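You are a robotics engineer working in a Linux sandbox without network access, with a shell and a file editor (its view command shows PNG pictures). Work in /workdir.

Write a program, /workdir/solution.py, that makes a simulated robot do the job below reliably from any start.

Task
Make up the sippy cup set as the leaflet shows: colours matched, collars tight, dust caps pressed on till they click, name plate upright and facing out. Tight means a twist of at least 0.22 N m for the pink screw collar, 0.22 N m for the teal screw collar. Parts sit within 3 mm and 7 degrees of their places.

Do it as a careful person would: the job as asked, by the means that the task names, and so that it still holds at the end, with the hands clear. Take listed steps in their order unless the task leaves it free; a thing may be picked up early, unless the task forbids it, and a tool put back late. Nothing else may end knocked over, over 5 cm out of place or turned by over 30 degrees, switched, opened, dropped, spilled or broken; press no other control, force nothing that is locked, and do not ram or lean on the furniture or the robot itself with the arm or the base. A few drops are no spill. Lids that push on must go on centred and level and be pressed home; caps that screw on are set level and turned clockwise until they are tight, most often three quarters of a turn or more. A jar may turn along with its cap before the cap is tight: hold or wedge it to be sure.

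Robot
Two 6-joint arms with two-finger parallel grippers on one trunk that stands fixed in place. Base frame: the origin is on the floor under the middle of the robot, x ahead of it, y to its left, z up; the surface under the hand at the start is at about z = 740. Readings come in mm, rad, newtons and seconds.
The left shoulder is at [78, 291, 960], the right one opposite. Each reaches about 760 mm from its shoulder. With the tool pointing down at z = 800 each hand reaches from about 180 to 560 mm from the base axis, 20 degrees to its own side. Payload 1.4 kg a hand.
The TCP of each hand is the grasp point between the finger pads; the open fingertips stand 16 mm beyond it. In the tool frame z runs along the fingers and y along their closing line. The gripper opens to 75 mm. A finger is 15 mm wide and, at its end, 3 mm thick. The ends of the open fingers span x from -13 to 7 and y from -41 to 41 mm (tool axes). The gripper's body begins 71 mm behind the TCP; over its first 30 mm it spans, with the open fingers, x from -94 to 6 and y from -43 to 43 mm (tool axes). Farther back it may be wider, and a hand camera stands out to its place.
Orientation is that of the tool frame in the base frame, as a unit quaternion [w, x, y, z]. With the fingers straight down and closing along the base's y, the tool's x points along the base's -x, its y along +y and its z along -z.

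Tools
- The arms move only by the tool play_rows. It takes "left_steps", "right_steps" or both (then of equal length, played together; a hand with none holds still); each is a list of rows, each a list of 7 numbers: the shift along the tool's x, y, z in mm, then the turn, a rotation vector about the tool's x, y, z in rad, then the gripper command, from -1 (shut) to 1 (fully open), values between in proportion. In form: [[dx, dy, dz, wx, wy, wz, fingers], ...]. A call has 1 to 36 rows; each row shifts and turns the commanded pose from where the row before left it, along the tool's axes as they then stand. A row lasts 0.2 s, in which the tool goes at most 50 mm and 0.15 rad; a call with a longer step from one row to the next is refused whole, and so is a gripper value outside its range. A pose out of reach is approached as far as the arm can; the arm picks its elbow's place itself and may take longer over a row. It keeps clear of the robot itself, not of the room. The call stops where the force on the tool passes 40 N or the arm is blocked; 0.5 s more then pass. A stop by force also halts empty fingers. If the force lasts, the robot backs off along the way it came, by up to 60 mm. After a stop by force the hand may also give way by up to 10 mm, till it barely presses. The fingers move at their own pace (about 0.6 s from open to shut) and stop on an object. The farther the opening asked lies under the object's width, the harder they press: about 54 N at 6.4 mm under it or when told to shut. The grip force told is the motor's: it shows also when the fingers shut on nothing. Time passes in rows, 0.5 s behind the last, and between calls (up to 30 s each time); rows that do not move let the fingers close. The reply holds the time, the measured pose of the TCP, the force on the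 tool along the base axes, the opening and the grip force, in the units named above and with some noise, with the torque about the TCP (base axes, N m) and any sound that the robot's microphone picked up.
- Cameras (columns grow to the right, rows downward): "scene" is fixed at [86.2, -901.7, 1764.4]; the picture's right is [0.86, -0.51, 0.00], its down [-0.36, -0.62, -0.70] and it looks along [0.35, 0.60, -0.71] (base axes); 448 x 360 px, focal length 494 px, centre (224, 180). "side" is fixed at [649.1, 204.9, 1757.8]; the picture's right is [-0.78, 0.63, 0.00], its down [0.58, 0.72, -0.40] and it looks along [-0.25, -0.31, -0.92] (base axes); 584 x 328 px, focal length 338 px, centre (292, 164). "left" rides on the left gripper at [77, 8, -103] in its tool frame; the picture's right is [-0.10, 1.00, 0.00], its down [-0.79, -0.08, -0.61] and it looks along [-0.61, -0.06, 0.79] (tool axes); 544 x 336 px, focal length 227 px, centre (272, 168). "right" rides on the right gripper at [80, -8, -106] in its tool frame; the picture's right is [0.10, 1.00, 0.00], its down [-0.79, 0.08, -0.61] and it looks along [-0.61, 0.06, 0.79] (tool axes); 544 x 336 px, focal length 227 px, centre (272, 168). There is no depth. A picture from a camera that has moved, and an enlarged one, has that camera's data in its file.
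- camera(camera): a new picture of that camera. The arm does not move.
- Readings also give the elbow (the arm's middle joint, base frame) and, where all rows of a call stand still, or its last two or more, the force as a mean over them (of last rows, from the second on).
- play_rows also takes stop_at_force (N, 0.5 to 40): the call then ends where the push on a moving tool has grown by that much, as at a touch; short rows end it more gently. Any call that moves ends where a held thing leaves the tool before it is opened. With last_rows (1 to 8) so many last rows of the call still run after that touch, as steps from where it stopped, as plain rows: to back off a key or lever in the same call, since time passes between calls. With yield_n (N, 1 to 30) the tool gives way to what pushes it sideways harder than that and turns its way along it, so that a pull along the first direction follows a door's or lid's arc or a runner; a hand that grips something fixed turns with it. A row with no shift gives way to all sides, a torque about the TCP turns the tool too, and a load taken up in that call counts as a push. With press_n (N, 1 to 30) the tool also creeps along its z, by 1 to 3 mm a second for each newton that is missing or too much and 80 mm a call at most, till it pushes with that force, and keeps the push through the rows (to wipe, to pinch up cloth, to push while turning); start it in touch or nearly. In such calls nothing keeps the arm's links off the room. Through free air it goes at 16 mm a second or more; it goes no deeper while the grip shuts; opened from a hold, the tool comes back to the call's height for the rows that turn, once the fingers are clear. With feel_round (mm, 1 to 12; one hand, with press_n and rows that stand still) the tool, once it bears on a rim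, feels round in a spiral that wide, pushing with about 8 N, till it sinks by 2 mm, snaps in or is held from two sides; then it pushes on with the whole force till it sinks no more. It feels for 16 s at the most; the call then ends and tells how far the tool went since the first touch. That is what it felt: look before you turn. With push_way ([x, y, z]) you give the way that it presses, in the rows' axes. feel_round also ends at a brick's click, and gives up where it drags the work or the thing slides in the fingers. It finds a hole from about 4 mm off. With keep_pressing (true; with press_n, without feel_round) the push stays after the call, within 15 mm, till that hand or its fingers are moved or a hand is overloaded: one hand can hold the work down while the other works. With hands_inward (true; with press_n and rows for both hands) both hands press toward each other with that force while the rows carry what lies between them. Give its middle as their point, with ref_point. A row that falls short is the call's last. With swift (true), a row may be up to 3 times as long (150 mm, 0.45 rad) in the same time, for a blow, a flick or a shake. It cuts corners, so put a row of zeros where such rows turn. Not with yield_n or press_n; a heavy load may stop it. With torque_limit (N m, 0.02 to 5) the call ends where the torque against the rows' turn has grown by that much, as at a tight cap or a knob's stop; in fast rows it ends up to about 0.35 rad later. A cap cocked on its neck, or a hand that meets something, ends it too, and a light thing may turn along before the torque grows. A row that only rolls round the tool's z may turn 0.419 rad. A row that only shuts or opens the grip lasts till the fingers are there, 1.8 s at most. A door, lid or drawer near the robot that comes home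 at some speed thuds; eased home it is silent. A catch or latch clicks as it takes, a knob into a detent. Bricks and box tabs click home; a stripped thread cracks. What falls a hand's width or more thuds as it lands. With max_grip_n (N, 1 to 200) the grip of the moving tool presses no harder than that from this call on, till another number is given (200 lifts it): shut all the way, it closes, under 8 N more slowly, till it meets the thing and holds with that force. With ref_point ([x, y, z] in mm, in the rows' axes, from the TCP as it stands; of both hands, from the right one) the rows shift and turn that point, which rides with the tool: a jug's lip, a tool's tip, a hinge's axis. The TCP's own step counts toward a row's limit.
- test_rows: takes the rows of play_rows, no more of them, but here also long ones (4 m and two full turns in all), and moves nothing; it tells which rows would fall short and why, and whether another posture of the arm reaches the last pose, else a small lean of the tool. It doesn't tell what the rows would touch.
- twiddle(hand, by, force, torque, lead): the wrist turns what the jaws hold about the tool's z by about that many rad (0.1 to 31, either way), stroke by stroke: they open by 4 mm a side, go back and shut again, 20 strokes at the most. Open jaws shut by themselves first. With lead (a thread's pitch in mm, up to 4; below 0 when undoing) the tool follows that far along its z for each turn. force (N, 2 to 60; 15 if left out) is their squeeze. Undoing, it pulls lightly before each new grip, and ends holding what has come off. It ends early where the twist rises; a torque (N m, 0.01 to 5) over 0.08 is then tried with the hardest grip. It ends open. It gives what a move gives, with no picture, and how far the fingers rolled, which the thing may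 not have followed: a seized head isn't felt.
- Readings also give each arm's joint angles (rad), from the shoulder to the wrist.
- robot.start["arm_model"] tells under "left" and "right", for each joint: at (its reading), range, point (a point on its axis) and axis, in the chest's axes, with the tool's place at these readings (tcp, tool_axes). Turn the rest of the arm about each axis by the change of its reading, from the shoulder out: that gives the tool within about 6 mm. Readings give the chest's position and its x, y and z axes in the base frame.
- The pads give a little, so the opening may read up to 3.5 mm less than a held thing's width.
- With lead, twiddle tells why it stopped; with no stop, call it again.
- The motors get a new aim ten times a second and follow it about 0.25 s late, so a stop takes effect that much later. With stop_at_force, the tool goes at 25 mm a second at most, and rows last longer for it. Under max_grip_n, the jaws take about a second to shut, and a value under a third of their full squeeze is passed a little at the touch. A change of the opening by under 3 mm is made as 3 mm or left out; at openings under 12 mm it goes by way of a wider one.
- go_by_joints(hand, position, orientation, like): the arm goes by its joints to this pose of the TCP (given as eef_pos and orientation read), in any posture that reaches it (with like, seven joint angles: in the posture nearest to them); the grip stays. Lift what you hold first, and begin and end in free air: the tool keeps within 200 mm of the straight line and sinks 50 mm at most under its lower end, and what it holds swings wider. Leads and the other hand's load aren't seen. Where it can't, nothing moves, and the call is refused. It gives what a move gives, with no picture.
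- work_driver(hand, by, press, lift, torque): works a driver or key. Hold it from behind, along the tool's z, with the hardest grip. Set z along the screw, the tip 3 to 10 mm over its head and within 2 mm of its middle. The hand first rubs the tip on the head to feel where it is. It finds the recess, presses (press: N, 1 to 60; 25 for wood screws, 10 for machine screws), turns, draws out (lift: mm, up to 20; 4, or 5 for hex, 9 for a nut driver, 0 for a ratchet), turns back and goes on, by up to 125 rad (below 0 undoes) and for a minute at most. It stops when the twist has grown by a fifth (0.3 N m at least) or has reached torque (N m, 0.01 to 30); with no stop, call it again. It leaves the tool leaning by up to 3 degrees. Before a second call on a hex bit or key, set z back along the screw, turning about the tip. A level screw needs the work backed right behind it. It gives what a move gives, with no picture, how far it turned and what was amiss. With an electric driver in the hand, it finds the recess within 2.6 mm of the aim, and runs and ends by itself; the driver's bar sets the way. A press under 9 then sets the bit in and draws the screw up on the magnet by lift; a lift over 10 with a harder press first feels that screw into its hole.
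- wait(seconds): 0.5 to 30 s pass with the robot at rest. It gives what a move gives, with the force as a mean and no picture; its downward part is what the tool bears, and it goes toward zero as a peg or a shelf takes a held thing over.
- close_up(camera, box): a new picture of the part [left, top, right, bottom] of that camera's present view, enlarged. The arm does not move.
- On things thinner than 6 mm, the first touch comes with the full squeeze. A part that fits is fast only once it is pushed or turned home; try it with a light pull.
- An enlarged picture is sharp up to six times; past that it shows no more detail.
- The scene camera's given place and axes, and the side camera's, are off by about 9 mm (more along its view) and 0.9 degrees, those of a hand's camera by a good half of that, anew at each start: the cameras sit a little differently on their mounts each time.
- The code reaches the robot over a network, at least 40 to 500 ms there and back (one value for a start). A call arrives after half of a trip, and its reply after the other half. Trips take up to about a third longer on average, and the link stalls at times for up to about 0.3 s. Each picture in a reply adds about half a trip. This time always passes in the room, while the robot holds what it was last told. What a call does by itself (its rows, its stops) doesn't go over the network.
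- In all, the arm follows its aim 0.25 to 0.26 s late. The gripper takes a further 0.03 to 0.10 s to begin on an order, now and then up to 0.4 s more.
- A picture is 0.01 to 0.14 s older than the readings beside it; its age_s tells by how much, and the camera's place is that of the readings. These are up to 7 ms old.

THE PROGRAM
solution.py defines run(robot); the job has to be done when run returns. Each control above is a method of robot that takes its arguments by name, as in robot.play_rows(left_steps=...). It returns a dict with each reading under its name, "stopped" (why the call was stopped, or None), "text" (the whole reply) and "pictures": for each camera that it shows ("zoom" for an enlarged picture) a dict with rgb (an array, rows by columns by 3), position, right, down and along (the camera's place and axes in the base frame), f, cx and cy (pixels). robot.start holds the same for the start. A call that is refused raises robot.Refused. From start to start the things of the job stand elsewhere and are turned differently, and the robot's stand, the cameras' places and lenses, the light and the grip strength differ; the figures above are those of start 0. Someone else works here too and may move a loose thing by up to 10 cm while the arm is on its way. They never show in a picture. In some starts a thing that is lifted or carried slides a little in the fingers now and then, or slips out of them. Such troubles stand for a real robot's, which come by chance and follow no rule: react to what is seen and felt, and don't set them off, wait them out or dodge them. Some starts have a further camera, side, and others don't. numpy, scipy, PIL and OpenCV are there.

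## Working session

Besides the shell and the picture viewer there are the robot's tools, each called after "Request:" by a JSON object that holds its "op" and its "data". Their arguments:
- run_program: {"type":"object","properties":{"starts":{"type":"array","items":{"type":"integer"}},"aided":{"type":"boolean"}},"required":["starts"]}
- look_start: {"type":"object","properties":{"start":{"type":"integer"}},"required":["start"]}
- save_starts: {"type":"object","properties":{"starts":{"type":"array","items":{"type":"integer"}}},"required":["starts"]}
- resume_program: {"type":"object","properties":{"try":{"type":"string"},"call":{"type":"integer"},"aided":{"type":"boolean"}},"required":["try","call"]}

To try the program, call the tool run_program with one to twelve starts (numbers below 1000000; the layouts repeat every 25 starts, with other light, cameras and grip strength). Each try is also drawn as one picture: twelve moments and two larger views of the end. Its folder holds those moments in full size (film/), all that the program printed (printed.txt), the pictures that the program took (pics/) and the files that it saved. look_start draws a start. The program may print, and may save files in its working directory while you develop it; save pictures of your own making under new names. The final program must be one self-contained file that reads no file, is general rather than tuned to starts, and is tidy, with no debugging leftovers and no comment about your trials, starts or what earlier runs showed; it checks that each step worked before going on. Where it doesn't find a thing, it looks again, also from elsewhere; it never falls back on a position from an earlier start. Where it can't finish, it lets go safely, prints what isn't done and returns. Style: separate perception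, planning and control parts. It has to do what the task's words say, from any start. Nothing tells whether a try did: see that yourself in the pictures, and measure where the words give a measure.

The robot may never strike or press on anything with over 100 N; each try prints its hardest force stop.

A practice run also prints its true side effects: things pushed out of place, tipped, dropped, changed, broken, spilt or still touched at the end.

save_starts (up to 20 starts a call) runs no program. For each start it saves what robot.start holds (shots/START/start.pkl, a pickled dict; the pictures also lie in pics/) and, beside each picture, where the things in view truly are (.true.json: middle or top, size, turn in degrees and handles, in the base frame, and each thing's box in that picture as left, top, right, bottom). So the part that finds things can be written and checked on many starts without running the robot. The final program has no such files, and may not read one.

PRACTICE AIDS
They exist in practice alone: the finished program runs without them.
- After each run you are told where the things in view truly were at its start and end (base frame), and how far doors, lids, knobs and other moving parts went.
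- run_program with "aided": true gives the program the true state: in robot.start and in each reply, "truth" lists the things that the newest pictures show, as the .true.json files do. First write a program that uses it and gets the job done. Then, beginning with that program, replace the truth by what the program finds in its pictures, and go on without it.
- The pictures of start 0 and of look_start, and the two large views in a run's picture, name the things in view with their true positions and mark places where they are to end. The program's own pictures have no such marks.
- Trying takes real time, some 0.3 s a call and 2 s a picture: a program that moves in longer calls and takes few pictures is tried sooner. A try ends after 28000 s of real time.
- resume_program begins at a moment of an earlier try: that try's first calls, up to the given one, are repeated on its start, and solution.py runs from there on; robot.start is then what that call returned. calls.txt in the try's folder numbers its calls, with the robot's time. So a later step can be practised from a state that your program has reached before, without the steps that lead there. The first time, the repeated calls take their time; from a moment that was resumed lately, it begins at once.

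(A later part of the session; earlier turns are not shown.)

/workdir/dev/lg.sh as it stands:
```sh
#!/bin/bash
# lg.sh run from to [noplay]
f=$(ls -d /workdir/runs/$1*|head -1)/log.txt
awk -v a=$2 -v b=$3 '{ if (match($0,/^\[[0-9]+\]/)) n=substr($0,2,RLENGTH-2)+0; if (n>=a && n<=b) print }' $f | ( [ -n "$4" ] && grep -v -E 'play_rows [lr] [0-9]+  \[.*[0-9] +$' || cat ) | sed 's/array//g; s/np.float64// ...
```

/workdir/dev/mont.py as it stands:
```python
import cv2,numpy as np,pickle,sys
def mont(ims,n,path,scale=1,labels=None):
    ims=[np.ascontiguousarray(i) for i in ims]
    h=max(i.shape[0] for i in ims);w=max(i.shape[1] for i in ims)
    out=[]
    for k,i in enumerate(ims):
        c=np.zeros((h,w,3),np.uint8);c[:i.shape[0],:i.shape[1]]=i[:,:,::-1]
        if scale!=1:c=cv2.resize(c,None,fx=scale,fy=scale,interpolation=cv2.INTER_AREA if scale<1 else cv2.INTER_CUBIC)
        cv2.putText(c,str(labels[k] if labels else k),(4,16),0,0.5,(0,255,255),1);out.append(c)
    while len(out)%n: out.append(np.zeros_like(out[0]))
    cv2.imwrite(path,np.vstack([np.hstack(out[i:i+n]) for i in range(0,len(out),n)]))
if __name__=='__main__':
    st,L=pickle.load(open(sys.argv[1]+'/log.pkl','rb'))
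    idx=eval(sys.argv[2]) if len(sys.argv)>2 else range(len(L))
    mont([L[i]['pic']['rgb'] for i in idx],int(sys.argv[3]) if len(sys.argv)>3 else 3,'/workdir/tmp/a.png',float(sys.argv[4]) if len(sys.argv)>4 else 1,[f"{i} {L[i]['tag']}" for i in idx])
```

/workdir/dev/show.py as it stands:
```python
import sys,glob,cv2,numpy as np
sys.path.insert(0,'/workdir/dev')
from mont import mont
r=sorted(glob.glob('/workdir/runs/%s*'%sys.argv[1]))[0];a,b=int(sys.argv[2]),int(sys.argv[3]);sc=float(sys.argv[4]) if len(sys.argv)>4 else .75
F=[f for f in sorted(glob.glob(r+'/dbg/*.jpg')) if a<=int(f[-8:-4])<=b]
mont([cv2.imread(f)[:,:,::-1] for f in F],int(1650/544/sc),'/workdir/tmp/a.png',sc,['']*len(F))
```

View /workdir/tmp/a.png

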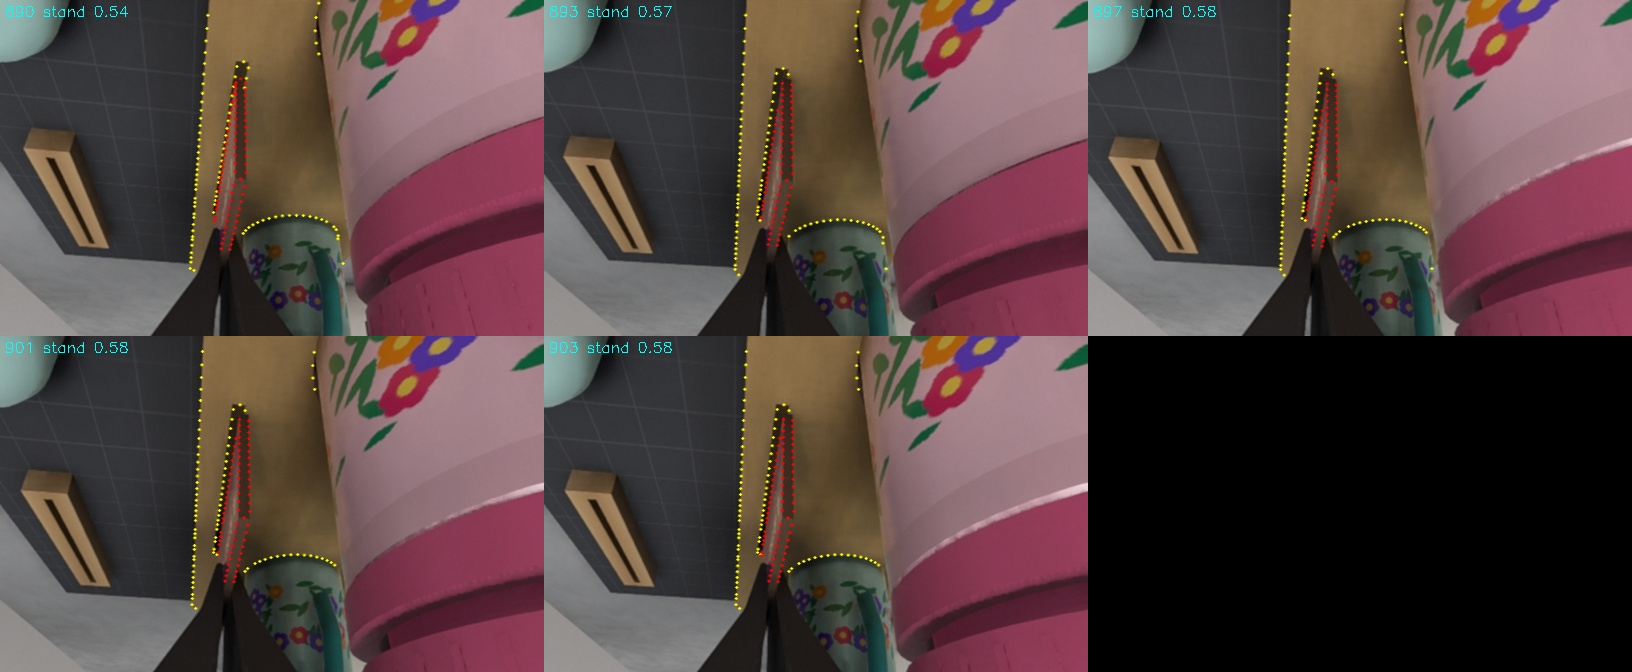

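```bash
cd /workdir; W=200 dev/lg.sh 026_start138 880 897 noplay; W=200 dev/lg.sh 026_start138 1222 1235 noplay; W=200 dev/lg.sh 026_start138 1255 1287 noplay | grep -v travel; echo; W=200 dev/lg.sh 026_start147 770 783 noplay;  python3 dev/show.py 026_start138 885 896 1
```

```text
[882] > inspect teal ring
[882] > travel 'right' [459.8 -414.7 897.7]
[885] look r dtool [-0.1 -0.1 -0.1] | teal ring 0.5 [-0.1 -0.6 -0 -0.2 0.3 0.7] [480.9 -393.7 801.7] | stand 0.63 [-0.6 -0.9 -0.4]
[885] DONE square_ring teal clock 1124.6
[885] STEP square_ring pink
[885] > inspect pink ring
[885] > travel 'right' [466.6 -285.2 897.8]
[888] look r dtool [-0.7 0.6 0.5] | pink ring 0.41 [0.1 -0.4 0.6 -0.4 -0 -3.3] [482.6 -257.7 802.4] | stand 0.63 [0.8 0.3 0.5]
[888] > swivel 'pink ring' 130 28 0 0 3
[888] > approach 'right' 'pink ring' 130 28 0 0 [482.5 -257.3 801.8] 0
[888] > travel 'right' [460.1 -274.3 906.5]
[891] look r dtool [-0.1 -0 0.3] | pink ring 0.36 [0.2 -0 0.3 -0.6 -0.1 -6.9] [482.7 -257.2 802.2] | stand 0.62 [-0.2 0.2 -0.2]
[895] look r dtool [-0.6 -0.4 0.2] | pink ring 0.31 [0.2 0.1 0.5 -0.4 0 -13 ] [482.5 -257.2 802.3] | stand 0.63 [-0 -0.1 0.1]
[895] ! approach the pink ring lies differently
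[895] ! swivel the pink ring lies differently
[895] MISHAP the pink ring lies differently
[895] > withdraw -
[895] > withdraw right
[896] FAILED square_ring pink clock 1138.7
[896] STEP square_ring pink
[896] > survey 
[896] > travel 'right' [213.6 -444.1 999.1]
[1222] > withdraw right
[1224] > inspect pink ring
[1224] > travel 'right' [466.9 -285.1 898 ]
[1227] look r dtool [-0.6 -0.2 -0.2] | pink ring 0.4 [-1.4 -0.7 0.2 -0.2 0 -4.5] [481.7 -258.2 802.2] | stand 0.52 [0.6 0 0.3]
[1227] > swivel 'pink ring' 130 28 0 0 10
[1227] > approach 'right' 'pink ring' 130 28 0 0 [482.7 -257.2 802 ] 0
[1227] > travel 'right' [457.9 -271.9 906.5]
[1230] look r dtool [-0.1 0.1 -0.2] | pink ring 0.28 [-0.9 -0.6 -0 -0.2 0 -7.5] [481.6 -257.6 802 ] | stand 0.56 [-0.6 0.3 -0.3]
[1233] look r dtool [-0.2 -0.5 0.3] | pink ring 0.35 [-1.2 -1 0.3 -0.2 0.1 -12.4] [481.3 -258 802.3] | stand 0.55 [0.3 -0.1 0.2]
[1233] ! approach the pink ring lies differently
[1233] ! swivel the pink ring lies differently
[1233] MISHAP the pink ring lies differently
[1233] > withdraw -
[1233] > withdraw right
[1234] FAILED square_ring pink clock 1547.0
[1234] STEP square_ring pink
[1234] > survey 
[1234] > travel 'right' [212.8 -444.1 998.8]
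[1235] > travel 'left' [289.2 243.4 984.1]
[1260] > inspect pink ring
[1263] look r dtool [-0 -0.2 0 ] | pink ring 0.41 [-1 -0.9 0.3 -0.2 -0 0.4] [481.7 -257.9 801.9] | stand 0.48 [0.4 -0.9 0.4]
[1263] > swivel 'pink ring' 130 28 0 0 9
[1263] > approach 'right' 'pink ring' 130 28 0 0 [482.7 -257  801.6] 0
[1266] look r dtool [-0.4 0.5 -0.2] | pink ring 0.29 [-1.1 -0.7 0.1 -0.1 0 -10 ] [481.6 -257.6 801.7] | stand 0.54 [-0.5 0.2 -0.3]
[1269] look r dtool [0.5 -0.3 -0.6] | pink ring 0.29 [-0.9 -0.6 -0 -0.1 0.2 -7.8] [481.5 -257.6 801.6] | stand 0.56 [-0.5 -0.1 -0.2]
[1274] r 3 {'max_grip_n': 10} [496.6 -247.4 859.3] F [1.8 0.2 0.6] M [0.01 0.04 -0.03] gap 56.8 12.7 
[1275] > withdraw right
[1277] > inspect pink ring
[1280] look r dtool [0.2 0.4 -0.1] | pink ring 0.39 [1.2 0.6 0.4 -0.3 -0.1 -2.6] [482.9 -257.3 802.1] | stand 0.5 [0.9 -0.4 0.6]
[1280] > swivel 'pink ring' 130 28 0 0 10
[1280] > approach 'right' 'pink ring' 130 28 0 0 [482.6 -257.3 801.7] 0
[1283] look r dtool [-0 0.1 -0 ] | pink ring 0.32 [0.2 0.6 0 -0 0.3 -7 ] [482.9 -256.1 801.7] | stand 0.52 [-0.5 0.6 -0.5]
[1286] look r dtool [-0.2 -0.2 0 ] | pink ring 0.36 [0.2 0.2 0.3 -0.2 0.2 -12.9] [482.7 -256.6 802 ] | stand 0.59 [0.1 0 0.2]
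[1286] ! approach the pink ring lies differently
[1286] ! swivel the pink ring lies differently
[1286] MISHAP the pink ring lies differently
[1286] > withdraw -
[1286] > withdraw right
[1287] > survey 

[773] look r dtool [-1.5 -0.6 1.2] | pink collar 0.53 [0.4 -0.4 0.5 0.1 -0 0 ] [499 -289.3 862.1] | stand 0.46 [1.5 0.1 -0 ]
[773] DONE screw_on pink clock 1206.2
[773] STEP square_ring teal
[773] > inspect teal ring
[773] > travel 'right' [471  -441  897.7]
[776] look r dtool [-2.6 -3.4 0 ] | teal ring 0.24 [0.4 0.6 0.3 -0.1 0.2 -6.9] [498.4 -424.6 802.1] | stand 0.55 [0.1 -0.2 -0.4]
[776] > swivel 'teal ring' 130 28 0 0 7
[776] > approach 'right' 'teal ring' 130 28 0 0 [498  -425.2 801.8] 0
[776] > travel 'right' [474.3 -440.8 906.4]
[779] look r dtool [-1.6 -1.3 0.4] | teal ring 0.26 [0.3 0.5 -0.1 -0.4 0.1 -8.2] [499.2 -423.7 801.8] | stand 0.56 [0.7 1 0.2]
[782] look r dtool [-1.2 -0.7 0.3] | teal ring 0.29 [0.1 0.3 0.1 -0.3 0.3 -13 ] [498.6 -423.7 801.9] | stand 0.58 [-0.4 0.1 -0.1]
[782] ! approach the teal ring lies differently
[782] ! swivel the teal ring lies differently
[782] MISHAP the teal ring lies differently
[782] > withdraw -
[782] > withdraw right
[783] FAILED square_ring teal clock 1223.9
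[783] STEP square_ring pink
[783] > survey 
[783] > travel 'right' [230  -423.9 1001.2]
```

```bash
cd /workdir; ls; wc -l src/*.py
```

```text
dev
pics
runs
shots
solution.py
src
start0
tmp
    13 src/00_head.py
   105 src/10_geometry.py
    83 src/15_linkage.py
   170 src/20_shapes.py
    60 src/30_models.py
    62 src/32_gripper.py
   382 src/40_vision.py
   160 src/44_calibration.py
   181 src/46_finding.py
    87 src/47_tracking.py
   144 src/48_scene.py
    96 src/49_eye.py
    78 src/50_grasps.py
   224 src/52_planner.py
    75 src/70_arm.py
   226 src/72_hand.py
    79 src/74_skills.py
   234 src/80_job.py
     7 src/90_run.py
  2466 total
```

```bash
cd /workdir; cat src/72_hand.py src/74_skills.py
```

```text
# ======================================================================
# Control: a hand, moved by where it truly is.
# ======================================================================

class Mishap(Exception):
    """A step did not go as planned; the job takes stock and tries again."""


class Hand:
    """An arm with its gripper and its camera.

    A held thing has its pose in the tool frame. A seat is a pose in the frame of an anchor, the thing it is on.
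    """

    def __init__(self, robot, side, scene):
        self.side, self.sign, self.scene = side, 1 if side == "left" else -1, scene
        self.arm = Arm(robot, side)
        self.eye = Eye(robot, self.arm, scene)
        self.planner = Planner(self.eye.calibration.true_linkage, scene)
        self.grasp = self.handling = self.held = self.source = None
        self.grip_gap, self.parked = 0.0, False

    @property
    def load(self):
        """The held thing as it lies in the room."""
        return self.held.at(self.eye.tool @ self.held.pose)

    def look(self, target=None, steps=(), spot=None):
        if not self.eye.look(target, self.held, steps, spot):
            raise Mishap(f"the {target.name} is not where it should be")

    def failure(self, tool, words):
        """A mishap that is blamed on a tool pose, so that the next try is made differently."""
        self.planner.failures.append(tool)
        return Mishap(words)

    def check(self, stopped, goal=None):
        """Raises a mishap if a move that should have met nothing lost its load or stopped short of its goal."""
        if self.held and self.arm.gap < 0.6 * self.grip_gap:
            name, self.held = self.held.name, None
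            raise Mishap(f"the {name} slipped out of the fingers")
        if stopped:
            raise self.failure(self.eye.tool if goal is None else goal, f"the {self.side} arm stopped short")

    # ---- moving

    def follow(self, tools, pace):
        self.check(self.arm.go([self.eye.reading_for(tool) for tool in tools], pace=pace), tools[-1])

    def glide(self, tool, within=1.0):
        """Goes straight to a pose and settles on it."""
        wanted = self.eye.reading_for(tool)
        for _ in range(7):
            miss = difference(wanted, self.arm.reading)
            if length(miss[:3] * [1, 1, 0.7]) < within and length(miss[3:]) < max(within, 0.8) * DEG:
                return
            self.check(self.arm.go([wanted], pace=14.0), tool)
        self.check(length(difference(wanted, self.arm.reading)[:3]) > within + 5, tool)

    def rise(self, height):
        self.glide(shifted(self.eye.tool, UP * height), within=2.5)

    def travel(self, tool, within=2.0):
        """Goes to a pose through free air."""
        body = gripper_skin(round(self.arm.gap))
        body = np.vstack([body, self.held.skin[::3]]) if self.held else body
        for margin, pace in ((25, 40.0), (12, 20.0), (4, 10.0)):
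            path = self.planner.path(self.eye.tool, tool, body, margin)
            if path is not None:
                self.eye.fix, self.parked = np.eye(4), False
                self.follow(path, pace)
                return self.glide(tool, within)
        raise self.failure(tool, f"the {self.side} arm has no free way")

    def park(self):
        if not self.parked:
            self.travel(self.eye.calibration.tool(pointing((230, self.sign * 430, 1000), self.sign * 0.5, 0)), 15)
            self.parked = True

    def open(self, gap=OPENING):
        self.held, jaws = None, 2 * gap / OPENING - 1
        if jaws != self.arm.jaws:
            self.arm.jaws = jaws
            self.check(self.arm.play(rest=2))

    def inspect(self, thing, viewpoint, steps=()):
        self.open()
        self.travel(viewpoint, within=6)
        self.look(thing, steps)

    # ---- taking

    def approach(self, thing, grasp):
        """Brings the fingers to a thing, making sure on the way of where it lies."""
        planned, self.handling = thing.pose @ grasp.tool, HANDLING[thing.kind]
        self.open(grasp.opening)
        self.travel(backed(planned, self.handling.stand_off), within=3)
        for distance in (14, 0):
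            self.look(thing, () if thing.name in self.scene.riders or thing.kind == "plate" else PUSHED)
            if self.scene.stale:
                raise Mishap("something has been moved")
            miss = difference(thing.pose @ grasp.tool, planned)
            if length(miss[:3]) > 10 or length(miss[3:]) > 12 * DEG:
                raise Mishap(f"the {thing.name} lies differently")
            self.grasp = grasp
            self.glide(backed(thing.pose @ grasp.tool, distance), within=1.5 if distance else 1.0)

    def grip(self, thing, grasp, force):
        self.approach(thing, grasp)
        self.arm.jaws = -1.0
        self.check(self.arm.play(rest=3, max_grip_n=force))
        self.grip_gap = self.arm.gap
        if not max(grasp.width - 5, 1) < self.grip_gap < grasp.width + 5:
            raise self.failure(self.eye.tool, f"the fingers missed the {thing.name}")

    def withdraw(self):
        """Opens the fingers and backs them away from what they were at."""
        grasp, self.grasp = self.grasp, None
        if grasp:
            self.open(grasp.opening)
            self.glide(backed(self.eye.tool, self.handling.stand_off), within=3)

    def take(self, thing, grasp):
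        """Grips a thing and lifts it."""
        self.grip(thing, grasp, HANDLING[thing.kind].squeeze)
        held = inv(self.eye.tool) @ thing.pose
        held = shifted(held, [0, -apply(held @ grasp.tool, PAD_MIDDLE)[1], 0])
        swing = 0.7 if thing.kind == "plate" else 4
        self.held, self.source = thing.at(held, spread((1.5, 0.7, 1.5), (2.5, swing, 1.5))), thing.pose
        self.scene.remove(thing)
        self.rise(self.handling.lift)
        self.look()

    # ---- setting down

    def best_hold(self, pose, spin=True):
        """The cost of setting the held thing down at a pose, and which of its like ways round is best for that."""
        kind = self.held.kind
        yaws = np.arange(0, 360, 360 if not spin or kind == "plate" else 5 if kind in ROUND else 180) * DEG
        holds = [self.grasp.as_held(self.held.pose @ level_frame(0, 0, 0, yaw)) for yaw in yaws]
        thing = self.held.at(shifted(pose, UP * self.handling.drop))
        cost, hold = self.planner.best(thing, holds, self.handling.lift - self.handling.drop, slack=1.0)
        return cost, inv(hold.tool)

    def over(self, anchor, seat, height):
        """The tool pose that has the held thing at a height over a seat."""
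        return shifted(anchor.pose @ seat, UP * height) @ inv(self.held.pose)

    def look_at_seat(self, anchor, seat):
        steps = () if anchor.name in self.scene.riders else PUSHED
        self.look(None if anchor.kind == "board" else anchor, steps, (anchor.pose @ seat)[:3, 3])

    def line_up(self, anchor, seat, height, within):
        """Brings the held thing to a height over its seat, by sight."""
        for _ in range(4):
            self.look_at_seat(anchor, seat)
            miss = difference(shifted(anchor.pose @ seat, UP * height), self.load.pose)
            askew = length(miss[3:5] if self.held.kind in ROUND else miss[3:])
            if length(miss[:2]) < within and abs(miss[2]) < 2 and askew < 1.5 * DEG:
                return
            if askew > 10 * DEG and np.isinf(self.best_hold(anchor.pose @ seat, spin=False)[0]):
                raise Mishap(f"the {self.held.name} has swung round in the fingers")
            self.glide(self.over(anchor, seat, height), within=0.8 * within)

    def lower(self, anchor, seat, height, firmness=15.0):
        """Lowers the held thing over its seat in short steps, and wiggles it if it lags, until it is borne up."""
        wanted, sag = self.eye.reading_for(self.over(anchor, seat, height)), self.arm.sag
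        fall, free = self.arm.reading[2, 3] - wanted[2, 3], self.arm.force[2]
        offsets = [UP * above for above in np.linspace(fall, 0, int(abs(fall) / 3.2) + 2)[1:]]
        for i, offset in enumerate(offsets + list(1.5 * compass(8)[::3])):
            if offset[:2].any() and self.arm.reading[2, 3] < wanted[2, 3] + 1.2:
                return
            self.check(self.arm.go([shifted(wanted, offset)], pace=2.5))
            free = free if i else max(free, self.arm.force[2])
            if self.arm.force[2] > free + firmness:
                break
        self.arm.sag = sag

    def drop_in(self, anchor, seat, firmness):
        self.line_up(anchor, seat, self.handling.entry, 2.0 if anchor.kind == "board" else 0.8)
        self.lower(anchor, seat, self.handling.drop, firmness)

    def slot_in(self, anchor, seat, firmness):
        """Feels one lower corner of the plate into its slot, slides it to the slot's end and lowers the other one."""
        end = np.sign(apply(inv(self.held.pose), CAMERA_AT)[0])

        def cocked(degrees, inside, aside=0.0):
            swung = turned(np.eye(4), [0, end * degrees * DEG, 0], [end * PLATE_SIZE[0] / 2, 0, 0])
            return seat @ shifted(swung, [-end * inside, aside, 0])

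        def rub(*stops):
            with self.arm.touching():
                self.follow([self.over(anchor, *stop) for stop in stops], 2.5)

        self.line_up(anchor, cocked(7, 4), self.handling.entry, 0.8)
        for widths, heights in (((1, 4), (15, 8)), ((4, 7), (10, 8)), ((7, 9), (9, 7))):
            zigzag = zip(np.linspace(*widths, 10) * np.tile([1, -1], 5), np.linspace(*heights, 10))
            rub(*[(cocked(7, 4, aside), height) for aside, height in zigzag], (cocked(7, 4), 8))
            self.look_at_seat(anchor, seat)
            if self.load.skin[:, 2].min() < anchor.skin[:, 2].max() - 2.5:
                rub((cocked(7, -5), 8))
                rub((cocked(1, -5), 8))
                return self.lower(anchor, cocked(0, -2), self.handling.drop, firmness)

    def set_down(self, anchor, seat):
        """Carries the held thing to a seat and lets go of it there. Gives the thing as it then lies."""
        cost, self.held.pose = self.best_hold(anchor.pose @ seat)
        if np.isinf(cost):
            raise Mishap(f"the {self.held.name} cannot be set down as it is held")
        self.travel(self.over(anchor, seat, self.handling.lift))
        self.line_up(anchor, seat, self.handling.lift, 1.5)
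        self.lower(anchor, seat, self.handling.entry)
        for firmness in (7, 10, 13):
            (self.slot_in if self.held.kind == "plate" else self.drop_in)(anchor, seat, firmness)
            self.look_at_seat(anchor, seat)
            if sits(self.load, shifted(anchor.pose @ seat, UP * self.handling.drop)):
                thing = self.scene.put(self.held.at(anchor.pose @ seat, spread(1.5, 3)))
                self.withdraw()
                return thing
            self.rise(max(self.handling.entry - (self.load.pose - anchor.pose @ seat)[2, 3], 4))
        raise self.failure(self.eye.tool, f"the {self.held.name} will not go home")

    def abandon(self):
        """Lowers the held thing until it meets something, and lets go."""
        self.arm.play([shifted(self.arm.aim, UP * (TABLE_Z - self.load.skin[:, 2].min()))], 5.0, stop_at_force=8)
        self.withdraw()
# ======================================================================
# Control: screwing a collar down, turning a ring and pressing a cap on.
# ======================================================================

TIGHT_TWIST = 0.22
STROKE = 150 * DEG
# The collar runs down under a light press. Under the hard one, the cup's foot takes more than the tight twist.
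LIGHT_PRESS, HARD_PRESS, CAP_PRESS = 14.0, 31.0, 36.0


class Thread:
    """What has been felt while screwing one collar down. Twists count from that of free running."""

    RUN_IN, LONGEST_RUN = 120 * DEG, 620 * DEG

    def __init__(self):
        self.angle, self.running, self.twists = 0.0, [], []

    def note(self, step, twist):
        self.angle += step
        if self.angle <= self.RUN_IN:
            self.running.append(twist)
        else:
            self.twists.append(twist - np.median(self.running))

    @property
    def snug(self):
        return self.angle > self.LONGEST_RUN or max(self.twists, default=0) > 0.6 * TIGHT_TWIST

    @property
    def tight(self):
        twists = np.array(self.twists) / TIGHT_TWIST
        return np.sum(twists > 1.3) >= 2 or np.any(twists > 1.8)


def screw(hand, collar, grasp, angle, thread):
    """One clockwise stroke on a collar, pressing it down so that the cup stays. It ends early when it is tight."""
    hand.grip(collar, grasp, 45)
    arm, start, axis, turn = hand.arm, hand.eye.tool, collar.middle, 0.0

    def tool():
        return shifted(turned(start, -UP * turn, axis), -UP * THREAD_PITCH * turn / (2 * np.pi))

    with arm.touching():
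        waited, stopped = 0, None
        while turn < angle and not (thread.tight or stopped):
            press, step = (HARD_PRESS, 4 * DEG) if thread.snug else (LIGHT_PRESS, 10 * DEG)
            waited = waited + 1 if arm.force[2] < press - 5 and waited < 5 else 0
            step = 0.0 if waited else min(step, angle - turn)
            turn += step
            stopped = arm.bear(hand.eye.reading_for(tool()), press, torque_limit=0.6)
            if step:
                thread.note(step, arm.moment[2] + np.cross((hand.eye.tool[:3, 3] - axis) / 1000, arm.force)[2])
    hand.follow([tool()], 5.0)
    hand.withdraw()


def swivel(hand, ring, grasp, angle):
    """Turns a ring on its cup."""
    hand.grip(ring, grasp, 10)
    angles = np.linspace(0, angle, int(abs(angle) / (8 * DEG)) + 2)[1:]
    tools = [turned(hand.eye.tool, UP * a, ring.middle) for a in angles]
    hand.follow(tools, 8.0)
    hand.glide(tools[-1])
    hand.withdraw()


def press_on(hand, cap, poke):
    """Presses a cap down with shut fingertips, ever harder, until it clicks."""
    hand.approach(cap, poke)
    arm, clicks, over = hand.arm, hand.arm.clicks, hand.eye.tool
    with arm.touching():
        for _ in range(30):
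            if arm.bear(hand.eye.reading_for(over), CAP_PRESS) or arm.clicks > clicks:
                break
        else:
            arm.go([shifted(arm.reading, -6 * UP)], pace=6.0)
    hand.follow([over], 8.0)
    hand.withdraw()
```

```bash
cd /workdir; cat src/80_job.py src/70_arm.py src/49_eye.py src/90_run.py
```

```text
# ======================================================================
# The job.
# ======================================================================

# Where each hand looks from: x, y to its own side, z, yaw to its own side and outward tilt in degrees.
LOOKOUTS = [(305, 250, 980, 0, 0), (305, 430, 980, 10, 0), (305, 70, 980, -10, 3),
            (440, 250, 975, 0, 25), (430, 70, 975, -10, 25), (440, 420, 975, 5, 25)]
MOST_MOVES = 24
# How many mishaps a step may have before the other colour gets its turn, round by round.
PATIENCE = (1, 2, 3)


class Job:
    """Each step is a method that makes one move toward its end and tells whether that is reached."""

    def __init__(self, robot):
        self.scene = Scene()
        self.hands = {side: Hand(robot, side, self.scene) for side in ("left", "right")}
        self.planners = {side: hand.planner for side, hand in self.hands.items()}
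        self.threads, self.clicks = {}, {}

    def use(self, side):
        """Gives a hand, with the other one out of its way."""
        for hand in self.hands.values():
            if hand.side != side:
                hand.park()
        return self.hands[side]

    def choose(self, plan, what):
        """The hand for which a planning function gives the least cost, and what it planned."""
        plans = {side: plan(planner) for side, planner in self.planners.items()}
        side = min(plans, key=lambda s: plans[s][0] + 2 * self.hands[s].parked)
        if np.isinf(plans[side][0]):
            raise Mishap(f"no hand can {what}")
        return self.use(side), plans[side][1]

    # ---- taking stock

    def shoot(self, hand, swerve=0):
        """Pictures of a hand's side of the table, each with the arm's reading."""
        hand.open()
        shots = []
        for x, y, z, yaw, tilt in LOOKOUTS:
            reading = pointing((x, hand.sign * y - 1.5 * swerve, z), (hand.sign * yaw + swerve) * DEG, tilt * DEG)
            tool = hand.eye.calibration.tool(reading)
            if np.isfinite(hand.planner.strain(tool[None], slack=1.0)[0]):
                hand.travel(tool, within=25)
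                shots.append((hand.eye.picture(), hand.arm.reading))
        return shots

    def overviews(self, swerve):
        return [hand.eye.overview(*shot) for hand in map(self.use, self.hands) for shot in self.shoot(hand, swerve)]

    def first_views(self):
        """Looks the table over with both hands, and learns the cameras, the board's place and the clutter."""
        shots = []
        for hand in map(self.use, self.hands):
            own = self.shoot(hand)
            hand.eye.adapt([picture for picture, _ in own])
            shots += [(hand.eye, picture, reading) for picture, reading in own]
        self.scene.put(Thing("board", "board", guess_board([eye.view(picture) for eye, picture, _ in shots])))
        views = [eye.overview(picture, reading) for eye, picture, reading in shots]
        self.scene.clutter = Clutter(views)
        return views

    def survey(self):
        """Finds all the loose things. Where a part is missing, it looks from other sides as well."""
        views = self.overviews(0) if "board" in self.scene.things else self.first_views()
        self.scene.take_stock(views)
        for swerve in (35, -35):
            if any(thing.kind != "block" for thing in self.scene.missing()):
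                views += self.overviews(swerve)
                self.scene.take_stock(views)

    def part(self, name):
        if name not in self.scene.things:
            raise Mishap(f"the {name} is not to be seen")
        return self.scene.things[name]

    def inspect(self, thing, steps=(), axis=None):
        hand, viewpoint = self.choose(lambda planner: planner.viewpoint(thing, axis), f"look at the {thing.name}")
        hand.inspect(thing, viewpoint, steps)

    # ---- steps

    def seat(self, thing):
        """What a part goes on, and its pose in the frame of that."""
        self.scene.carry_riders()
        anchor, seat = self.scene.seat(thing)
        return self.part(anchor), seat

    def place(self, kind, colour):
        """Brings a part to its seat, by way of other places and the other hand if need be."""
        thing = self.part(f"{colour} {kind}".strip())
        if thing.name in self.scene.riders:
            return True
        anchor, seat = self.seat(thing)
        if not sits(thing, anchor.pose @ seat):
            move = plan_move(thing, anchor.pose @ seat, self.scene, self.planners)
            if move is None:
                raise Mishap(f"no hand can bring the {thing.name} to its place")
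            hand = self.use(move.side)
            hand.take(thing, move.grasp)
            if not move.final:
                self.put_by(hand, move.pose)
                return False
            thing = hand.set_down(anchor, seat)
            if kind != "plate" and hand.eye.look(thing, steps=ASKEW) and sits(thing, anchor.pose @ seat):
                return self.mount(thing)
        self.inspect(thing, askew(thing), thing.pose[:3, 1] if kind == "plate" else None)
        return sits(thing, anchor.pose @ seat) and self.mount(thing)

    def mount(self, thing):
        anchor, seat = self.seat(thing)
        spin = heading(thing.pose) - heading(anchor.pose) if thing.kind == "ring" else 0
        self.scene.mount(thing, turned(anchor.pose @ seat, UP * spin))
        return True

    def put_by(self, hand, pose):
        anchor = support(pose, self.scene)
        thing = hand.set_down(anchor, inv(anchor.pose) @ pose)
        if thing.kind == "plate":
            hand.look(self.scene.put(seated(thing, thing.pose)))
        else:
            hand.look(thing, ASKEW)
            self.scene.put(stood(thing, self.scene.others(thing)))

    def screw_on(self, colour):
        name = f"{colour} collar"
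        if name not in self.scene.riders:
            self.threads[colour] = Thread()
        if not self.place("collar", colour):
            return False
        collar, cup, thread = self.part(name), self.part(f"{colour} cup"), self.threads[colour]
        hand, (grasp, angle) = self.choose(lambda planner: planner.turn(collar, -STROKE), f"turn the {name}")
        screw(hand, collar, grasp, -angle, thread)
        hand.look(collar)
        height = (collar.pose - cup.pose)[2, 3]
        self.scene.mount(collar, shifted(cup.pose, UP * height))
        if thread.tight and height > COLLAR_DOWN + 3:
            thread.twists.clear()
        return thread.tight

    def square_ring(self, colour):
        """Turns a ring until its handles run along the stand."""
        ring = self.part(f"{colour} ring")
        self.inspect(ring, SPUN)
        angle = wrap(heading(self.part("stand").pose) - heading(ring.pose), np.pi)
        cup, seat = self.seat(ring)
        self.scene.mount(ring, turned(cup.pose @ seat, -UP * angle))
        if abs(angle) < 3 * DEG:
            return True
        hand, (grasp, angle) = self.choose(lambda planner: planner.turn(ring, angle), f"turn the {ring.name}")
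        swivel(hand, ring, grasp, angle)
        self.scene.mount(ring, turned(ring.pose, UP * angle))
        return False

    def cap_on(self, colour):
        name = f"{colour} cap"
        self.clicks.setdefault(colour, self.clicks_heard())
        if not self.place("cap", colour):
            return False
        cap = self.part(name)
        if self.clicks_heard() == self.clicks[colour]:
            hand, poke = self.choose(lambda planner: planner.best(cap, POKES), f"press the {name}")
            press_on(hand, cap, poke)
        if self.clicks_heard() == self.clicks[colour]:
            del self.scene.riders[name]
            raise Mishap(f"the {name} did not click")
        return True

    def clicks_heard(self):
        return sum(hand.arm.clicks for hand in self.hands.values())

    # ---- carrying the steps out

    def free_hands(self):
        """Sets down whatever is held and backs both hands off."""
        for hand in self.hands.values():
            if hand.held:
                with contextlib.suppress(Mishap):
                    hand.rise(hand.handling.lift)
            if hand.held:
                stations = sorted(way_stations(hand.load, self.scene), key=lambda pose: hand.best_hold(pose)[0])
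                for pose in stations[:2] + [hand.source]:
                    with contextlib.suppress(Mishap):
                        if hand.held:
                            self.put_by(hand, pose)
            with contextlib.suppress(Mishap):
                if hand.held:
                    hand.abandon()
                hand.withdraw()

    def achieve(self, step, colour, patience):
        """Repeats a step until it is done or has had so many mishaps. Tells whether it got done."""
        for _ in range(MOST_MOVES):
            try:
                if self.scene.stale:
                    self.survey()
                if step(colour):
                    return True
            except Mishap as mishap:
                print(f"Taking stock: {mishap}.")
                self.free_hands()
                patience, self.scene.stale = patience - 1, True
                if not patience:
                    break
        return False

    def make_up(self):
        """Does the leaflet's steps in their order. Gives those that are not done."""
        stages = [("put the {} cup into its well", functools.partial(self.place, "cup"), COLOURS),
                  ("put on the {} handle ring", functools.partial(self.place, "ring"), COLOURS),
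                  ("put a spout on the {} cup", functools.partial(self.place, "spout"), COLOURS),
                  ("screw the {} collar tight", self.screw_on, COLOURS),
                  ("turn the {} handles along the stand", self.square_ring, COLOURS),
                  ("put the name plate into its slot", functools.partial(self.place, "plate"), [""]),
                  ("press on the {} dust cap", self.cap_on, COLOURS),
                  ("leave the {} handles along the stand", self.square_ring, COLOURS)]
        undone, stuck = [], set()
        for words, step, colours in stages:
            left = [colour for colour in colours if colour not in stuck]
            for patience in PATIENCE:
                left = [colour for colour in left if not self.achieve(step, colour, patience)]
            undone += [words.format(colour) for colour in colours if colour in left or colour in stuck]
            if step != self.square_ring:
                stuck.update(left)
        return undone

    def clear_off(self):
        self.free_hands()
        for hand in self.hands.values():
            with contextlib.suppress(Mishap):
                hand.park()
# ======================================================================
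# Control: one arm, moved by what its motors read.
# ======================================================================

class Arm:
    """Plays rows, and keeps track of the pose that the arm was last told to take and how far it sags from that."""

    MOST_ROWS = 36
    STIFFNESS = 2.3

    def __init__(self, robot, side):
        self.robot, self.side = robot, side
        chest = frame(robot.start["chest position"], np.transpose(robot.start["chest axes"]))
        self.linkage = Linkage(robot.start["arm_model"][side], chest)
        self.clicks = 0
        self.note(robot.start)
        self.aim, self.jaws = self.reading, 1.0
        self.sag, self.free_sag, self.steps = np.zeros(6), np.zeros(6), 0

    def note(self, reply):
        w, x, y, z = reply[self.side + "_orientation"]
        self.reading = frame(reply[self.side + "_eef_pos"], Rotation.from_quat([x, y, z, w]).as_matrix())
        self.gap = reply[self.side + "_finger_gap"]
        self.force = np.array(reply[self.side + "_contact_force"])
        self.moment = np.array(reply[self.side + "_moment"])
        self.clicks += bool(re.search("heard:.*(snap|click)", reply["text"]))

    def rows_through(self, poses, pace):
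        rows, at = [], self.aim
        for pose in poses:
            step = difference(pose, at)
            n = int(np.ceil(max(length(step[:3]) / pace, length(step[3:]) / 0.13, 1e-6)))
            for i in range(n):
                axes = between(at, pose, i / n)[:3, :3]
                rows.append([*(step[:3] @ axes / n), *(step[3:] @ axes / n)])
            at = pose
        return rows

    def play(self, poses=(), pace=35.0, rest=1, **options):
        """Goes through poses at pace mm a row, then stands for some rows. Tells whether it stopped short."""
        rows = self.rows_through(poses, pace) + [[0.0] * 6] * rest
        rows = [[float(v) for v in (*row, self.jaws)] for row in rows]
        for first in range(0, len(rows), self.MOST_ROWS):
            reply = self.robot.play_rows(**{self.side + "_steps": rows[first:first + self.MOST_ROWS]}, **options)
            self.note(reply)
            if reply["stopped"] or "out of reach" in reply["text"]:
                self.aim = self.reading
                return True
        self.aim = poses[-1] if len(poses) else self.aim
        return False

    def go(self, readings, **options):
        """Moves so that the motors read these poses in turn, allowing for how the arm sags and trails."""
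        far = length(difference(readings[-1], self.reading)[:3]) > 8
        stopped = self.play([nudged(pose, self.sag) for pose in readings], **options)
        self.steps = 0 if far or stopped else self.steps + 1
        gain = (1.0, 0.7, 0.5, 0.35)[min(self.steps, 3)]
        self.sag = self.sag + gain * (difference(self.aim, self.reading) - self.sag)
        return stopped

    @contextlib.contextmanager
    def touching(self):
        """Keeps what the arm yields while it presses on something from counting as its sag afterwards."""
        self.free_sag = self.sag
        try:
            yield
        finally:
            self.sag, self.steps = self.free_sag, 0

    def bear(self, reading, force, **options):
        """Goes to a pose at whatever height presses down with about this force. The wrist's yield turns with it."""
        turn = rot(UP * difference(reading, self.reading)[5])
        self.sag, self.steps = self.free_sag + ((self.sag - self.free_sag).reshape(2, 3) @ turn.T).ravel(), 0
        sink = np.clip((force - self.force[2]) / self.STIFFNESS, -4, 4)
        return self.go([shifted(reading, UP * (self.reading[2, 3] - sink - reading[2, 3]))], pace=5.0, **options)
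# ======================================================================
# Perception: what a hand's camera tells.
# ======================================================================

class Eye:
    """The camera on one hand. It keeps track of where that hand truly is."""

    def __init__(self, robot, arm, scene):
        self.robot, self.arm, self.scene = robot, arm, scene
        told_mount = inv(arm.reading) @ View(robot.start["pictures"][arm.side]).pose
        self.calibration = Calibration(arm.linkage, told_mount)
        self.balance, self.fix = 1.0, np.eye(4)

    @property
    def tool(self):
        return self.fix @ self.calibration.tool(self.arm.reading)

    def reading_for(self, tool):
        return self.calibration.reading(inv(self.fix) @ tool)

    def picture(self):
        return self.robot.camera(camera=self.arm.side)["pictures"][self.arm.side]

    def adapt(self, pictures):
        """Learns the camera's colour cast and its seat on the hand, from pictures taken with open fingers."""
        self.balance = np.median([white_balance(picture["rgb"]) for picture in pictures], axis=0)
        self.calibration.fit_mount([View(picture, None, self.balance) for picture in pictures])

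    def view(self, picture, pose=None):
        view = View(picture, pose, self.balance)
        view.block_gripper(self.calibration.mount, self.arm.gap)
        return view

    def locate(self, picture, reading, others):
        """Makes a view of a picture by finding its camera from the board. Gives it with the camera's doubt."""
        prior, doubt = self.calibration.camera(reading)
        view, board = self.view(picture, prior), self.scene.things["board"]
        fit = locate_camera(view, board, others, doubt)
        slide = board_slide(view, prior, board, others, doubt, fit) if self.calibration.is_learned else None
        if slide is not None:
            self.scene.move_board(slide)
            view.pose = prior
            fit = locate_camera(view, board, others, doubt)
        return view, fit.doubt()

    def overview(self, picture, reading):
        view, doubt = self.locate(picture, reading, self.scene.others())
        self.calibration.learn(reading, view.pose, doubt)
        return view

    def close_up(self, view, P):
        """An enlarged view of these points."""
        uv = view.project(P)[0]
        middle, half = (uv.min(0) + uv.max(0)) / 2, np.maximum(np.ptp(uv, axis=0) / 2 + 14, 45)
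        middle = np.clip(middle, 30, view.size - 30)
        box = [int(v) for v in (*np.maximum(middle - half, 0), *np.minimum(middle + half, view.size))]
        return self.view(self.robot.close_up(camera=self.arm.side, box=box)["pictures"]["zoom"], view.pose)

    def follow(self, stack, steps, views, load, doubt):
        """Tracks a thing, with others that stand on it. Gives the fit's quality and the camera's doubt."""
        scene, thing = self.scene, stack[0]
        whole, ground = grouped(stack), [scene.things["board"]]
        if scene.is_on_stand(thing):
            rest = grouped([part for part in scene.stack(scene.things["stand"]) if part not in stack])
            ground.append(rest.at(rest.pose))
        quality, doubt = track(whole, steps, views, ground, scene.others(*stack) + load, doubt)
        thing.pose = whole.pose
        if thing.kind == "stand":
            scene.carry_riders()
        return quality, doubt

    def look(self, target=None, held=None, steps=(), spot=None):
        """Measures the camera, a held thing and a target, near a spot on it. Tells whether the target is there."""
        scene, mount = self.scene, self.calibration.mount
        load = [held.at(self.tool @ held.pose)] if held else []
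        view, doubt = self.locate(self.picture(), self.arm.reading, scene.others() + load)
        if target and scene.is_on_stand(target):
            doubt = self.follow(scene.stack(scene.things["stand"]), PUSHED, [view], load, doubt)[1]
        P = [apply(view.pose @ inv(mount), held.skin)] if held else []
        if target:
            P.append(target.skin if spot is None else target.skin[np.linalg.norm(target.skin - spot, axis=1) < 55])
        views = [self.close_up(view, np.vstack(P)), view]
        if held:
            held.pose = track_held(held, views[0], mount, scene.others())[1]
            load = [held.at(view.pose @ inv(mount) @ held.pose)]
        there = True
        if target:
            stack = scene.stack(target) if target.kind == "cup" else [target]
            quality, doubt = self.follow(stack, steps, views, load, doubt)
            there = quality >= BELIEVABLE * (0.7 if target.name in scene.riders else 1)
            if target.name not in scene.riders and target.kind not in ("stand", "spout", "plate"):
                there = there and colour_share(target, views[:1], scene.others() + load) > 0.15
        scene.watch(view, target, load)
        self.calibration.learn(self.arm.reading, view.pose, doubt)
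        self.fix = view.pose @ inv(self.calibration.camera(self.arm.reading)[0])
        return there
def run(robot):
    job = Job(robot)
    try:
        undone = job.make_up()
    finally:
        job.clear_off()
    print("Not done: " + "; ".join(undone) + "." if undone else "The sippy cup set is made up.")
```

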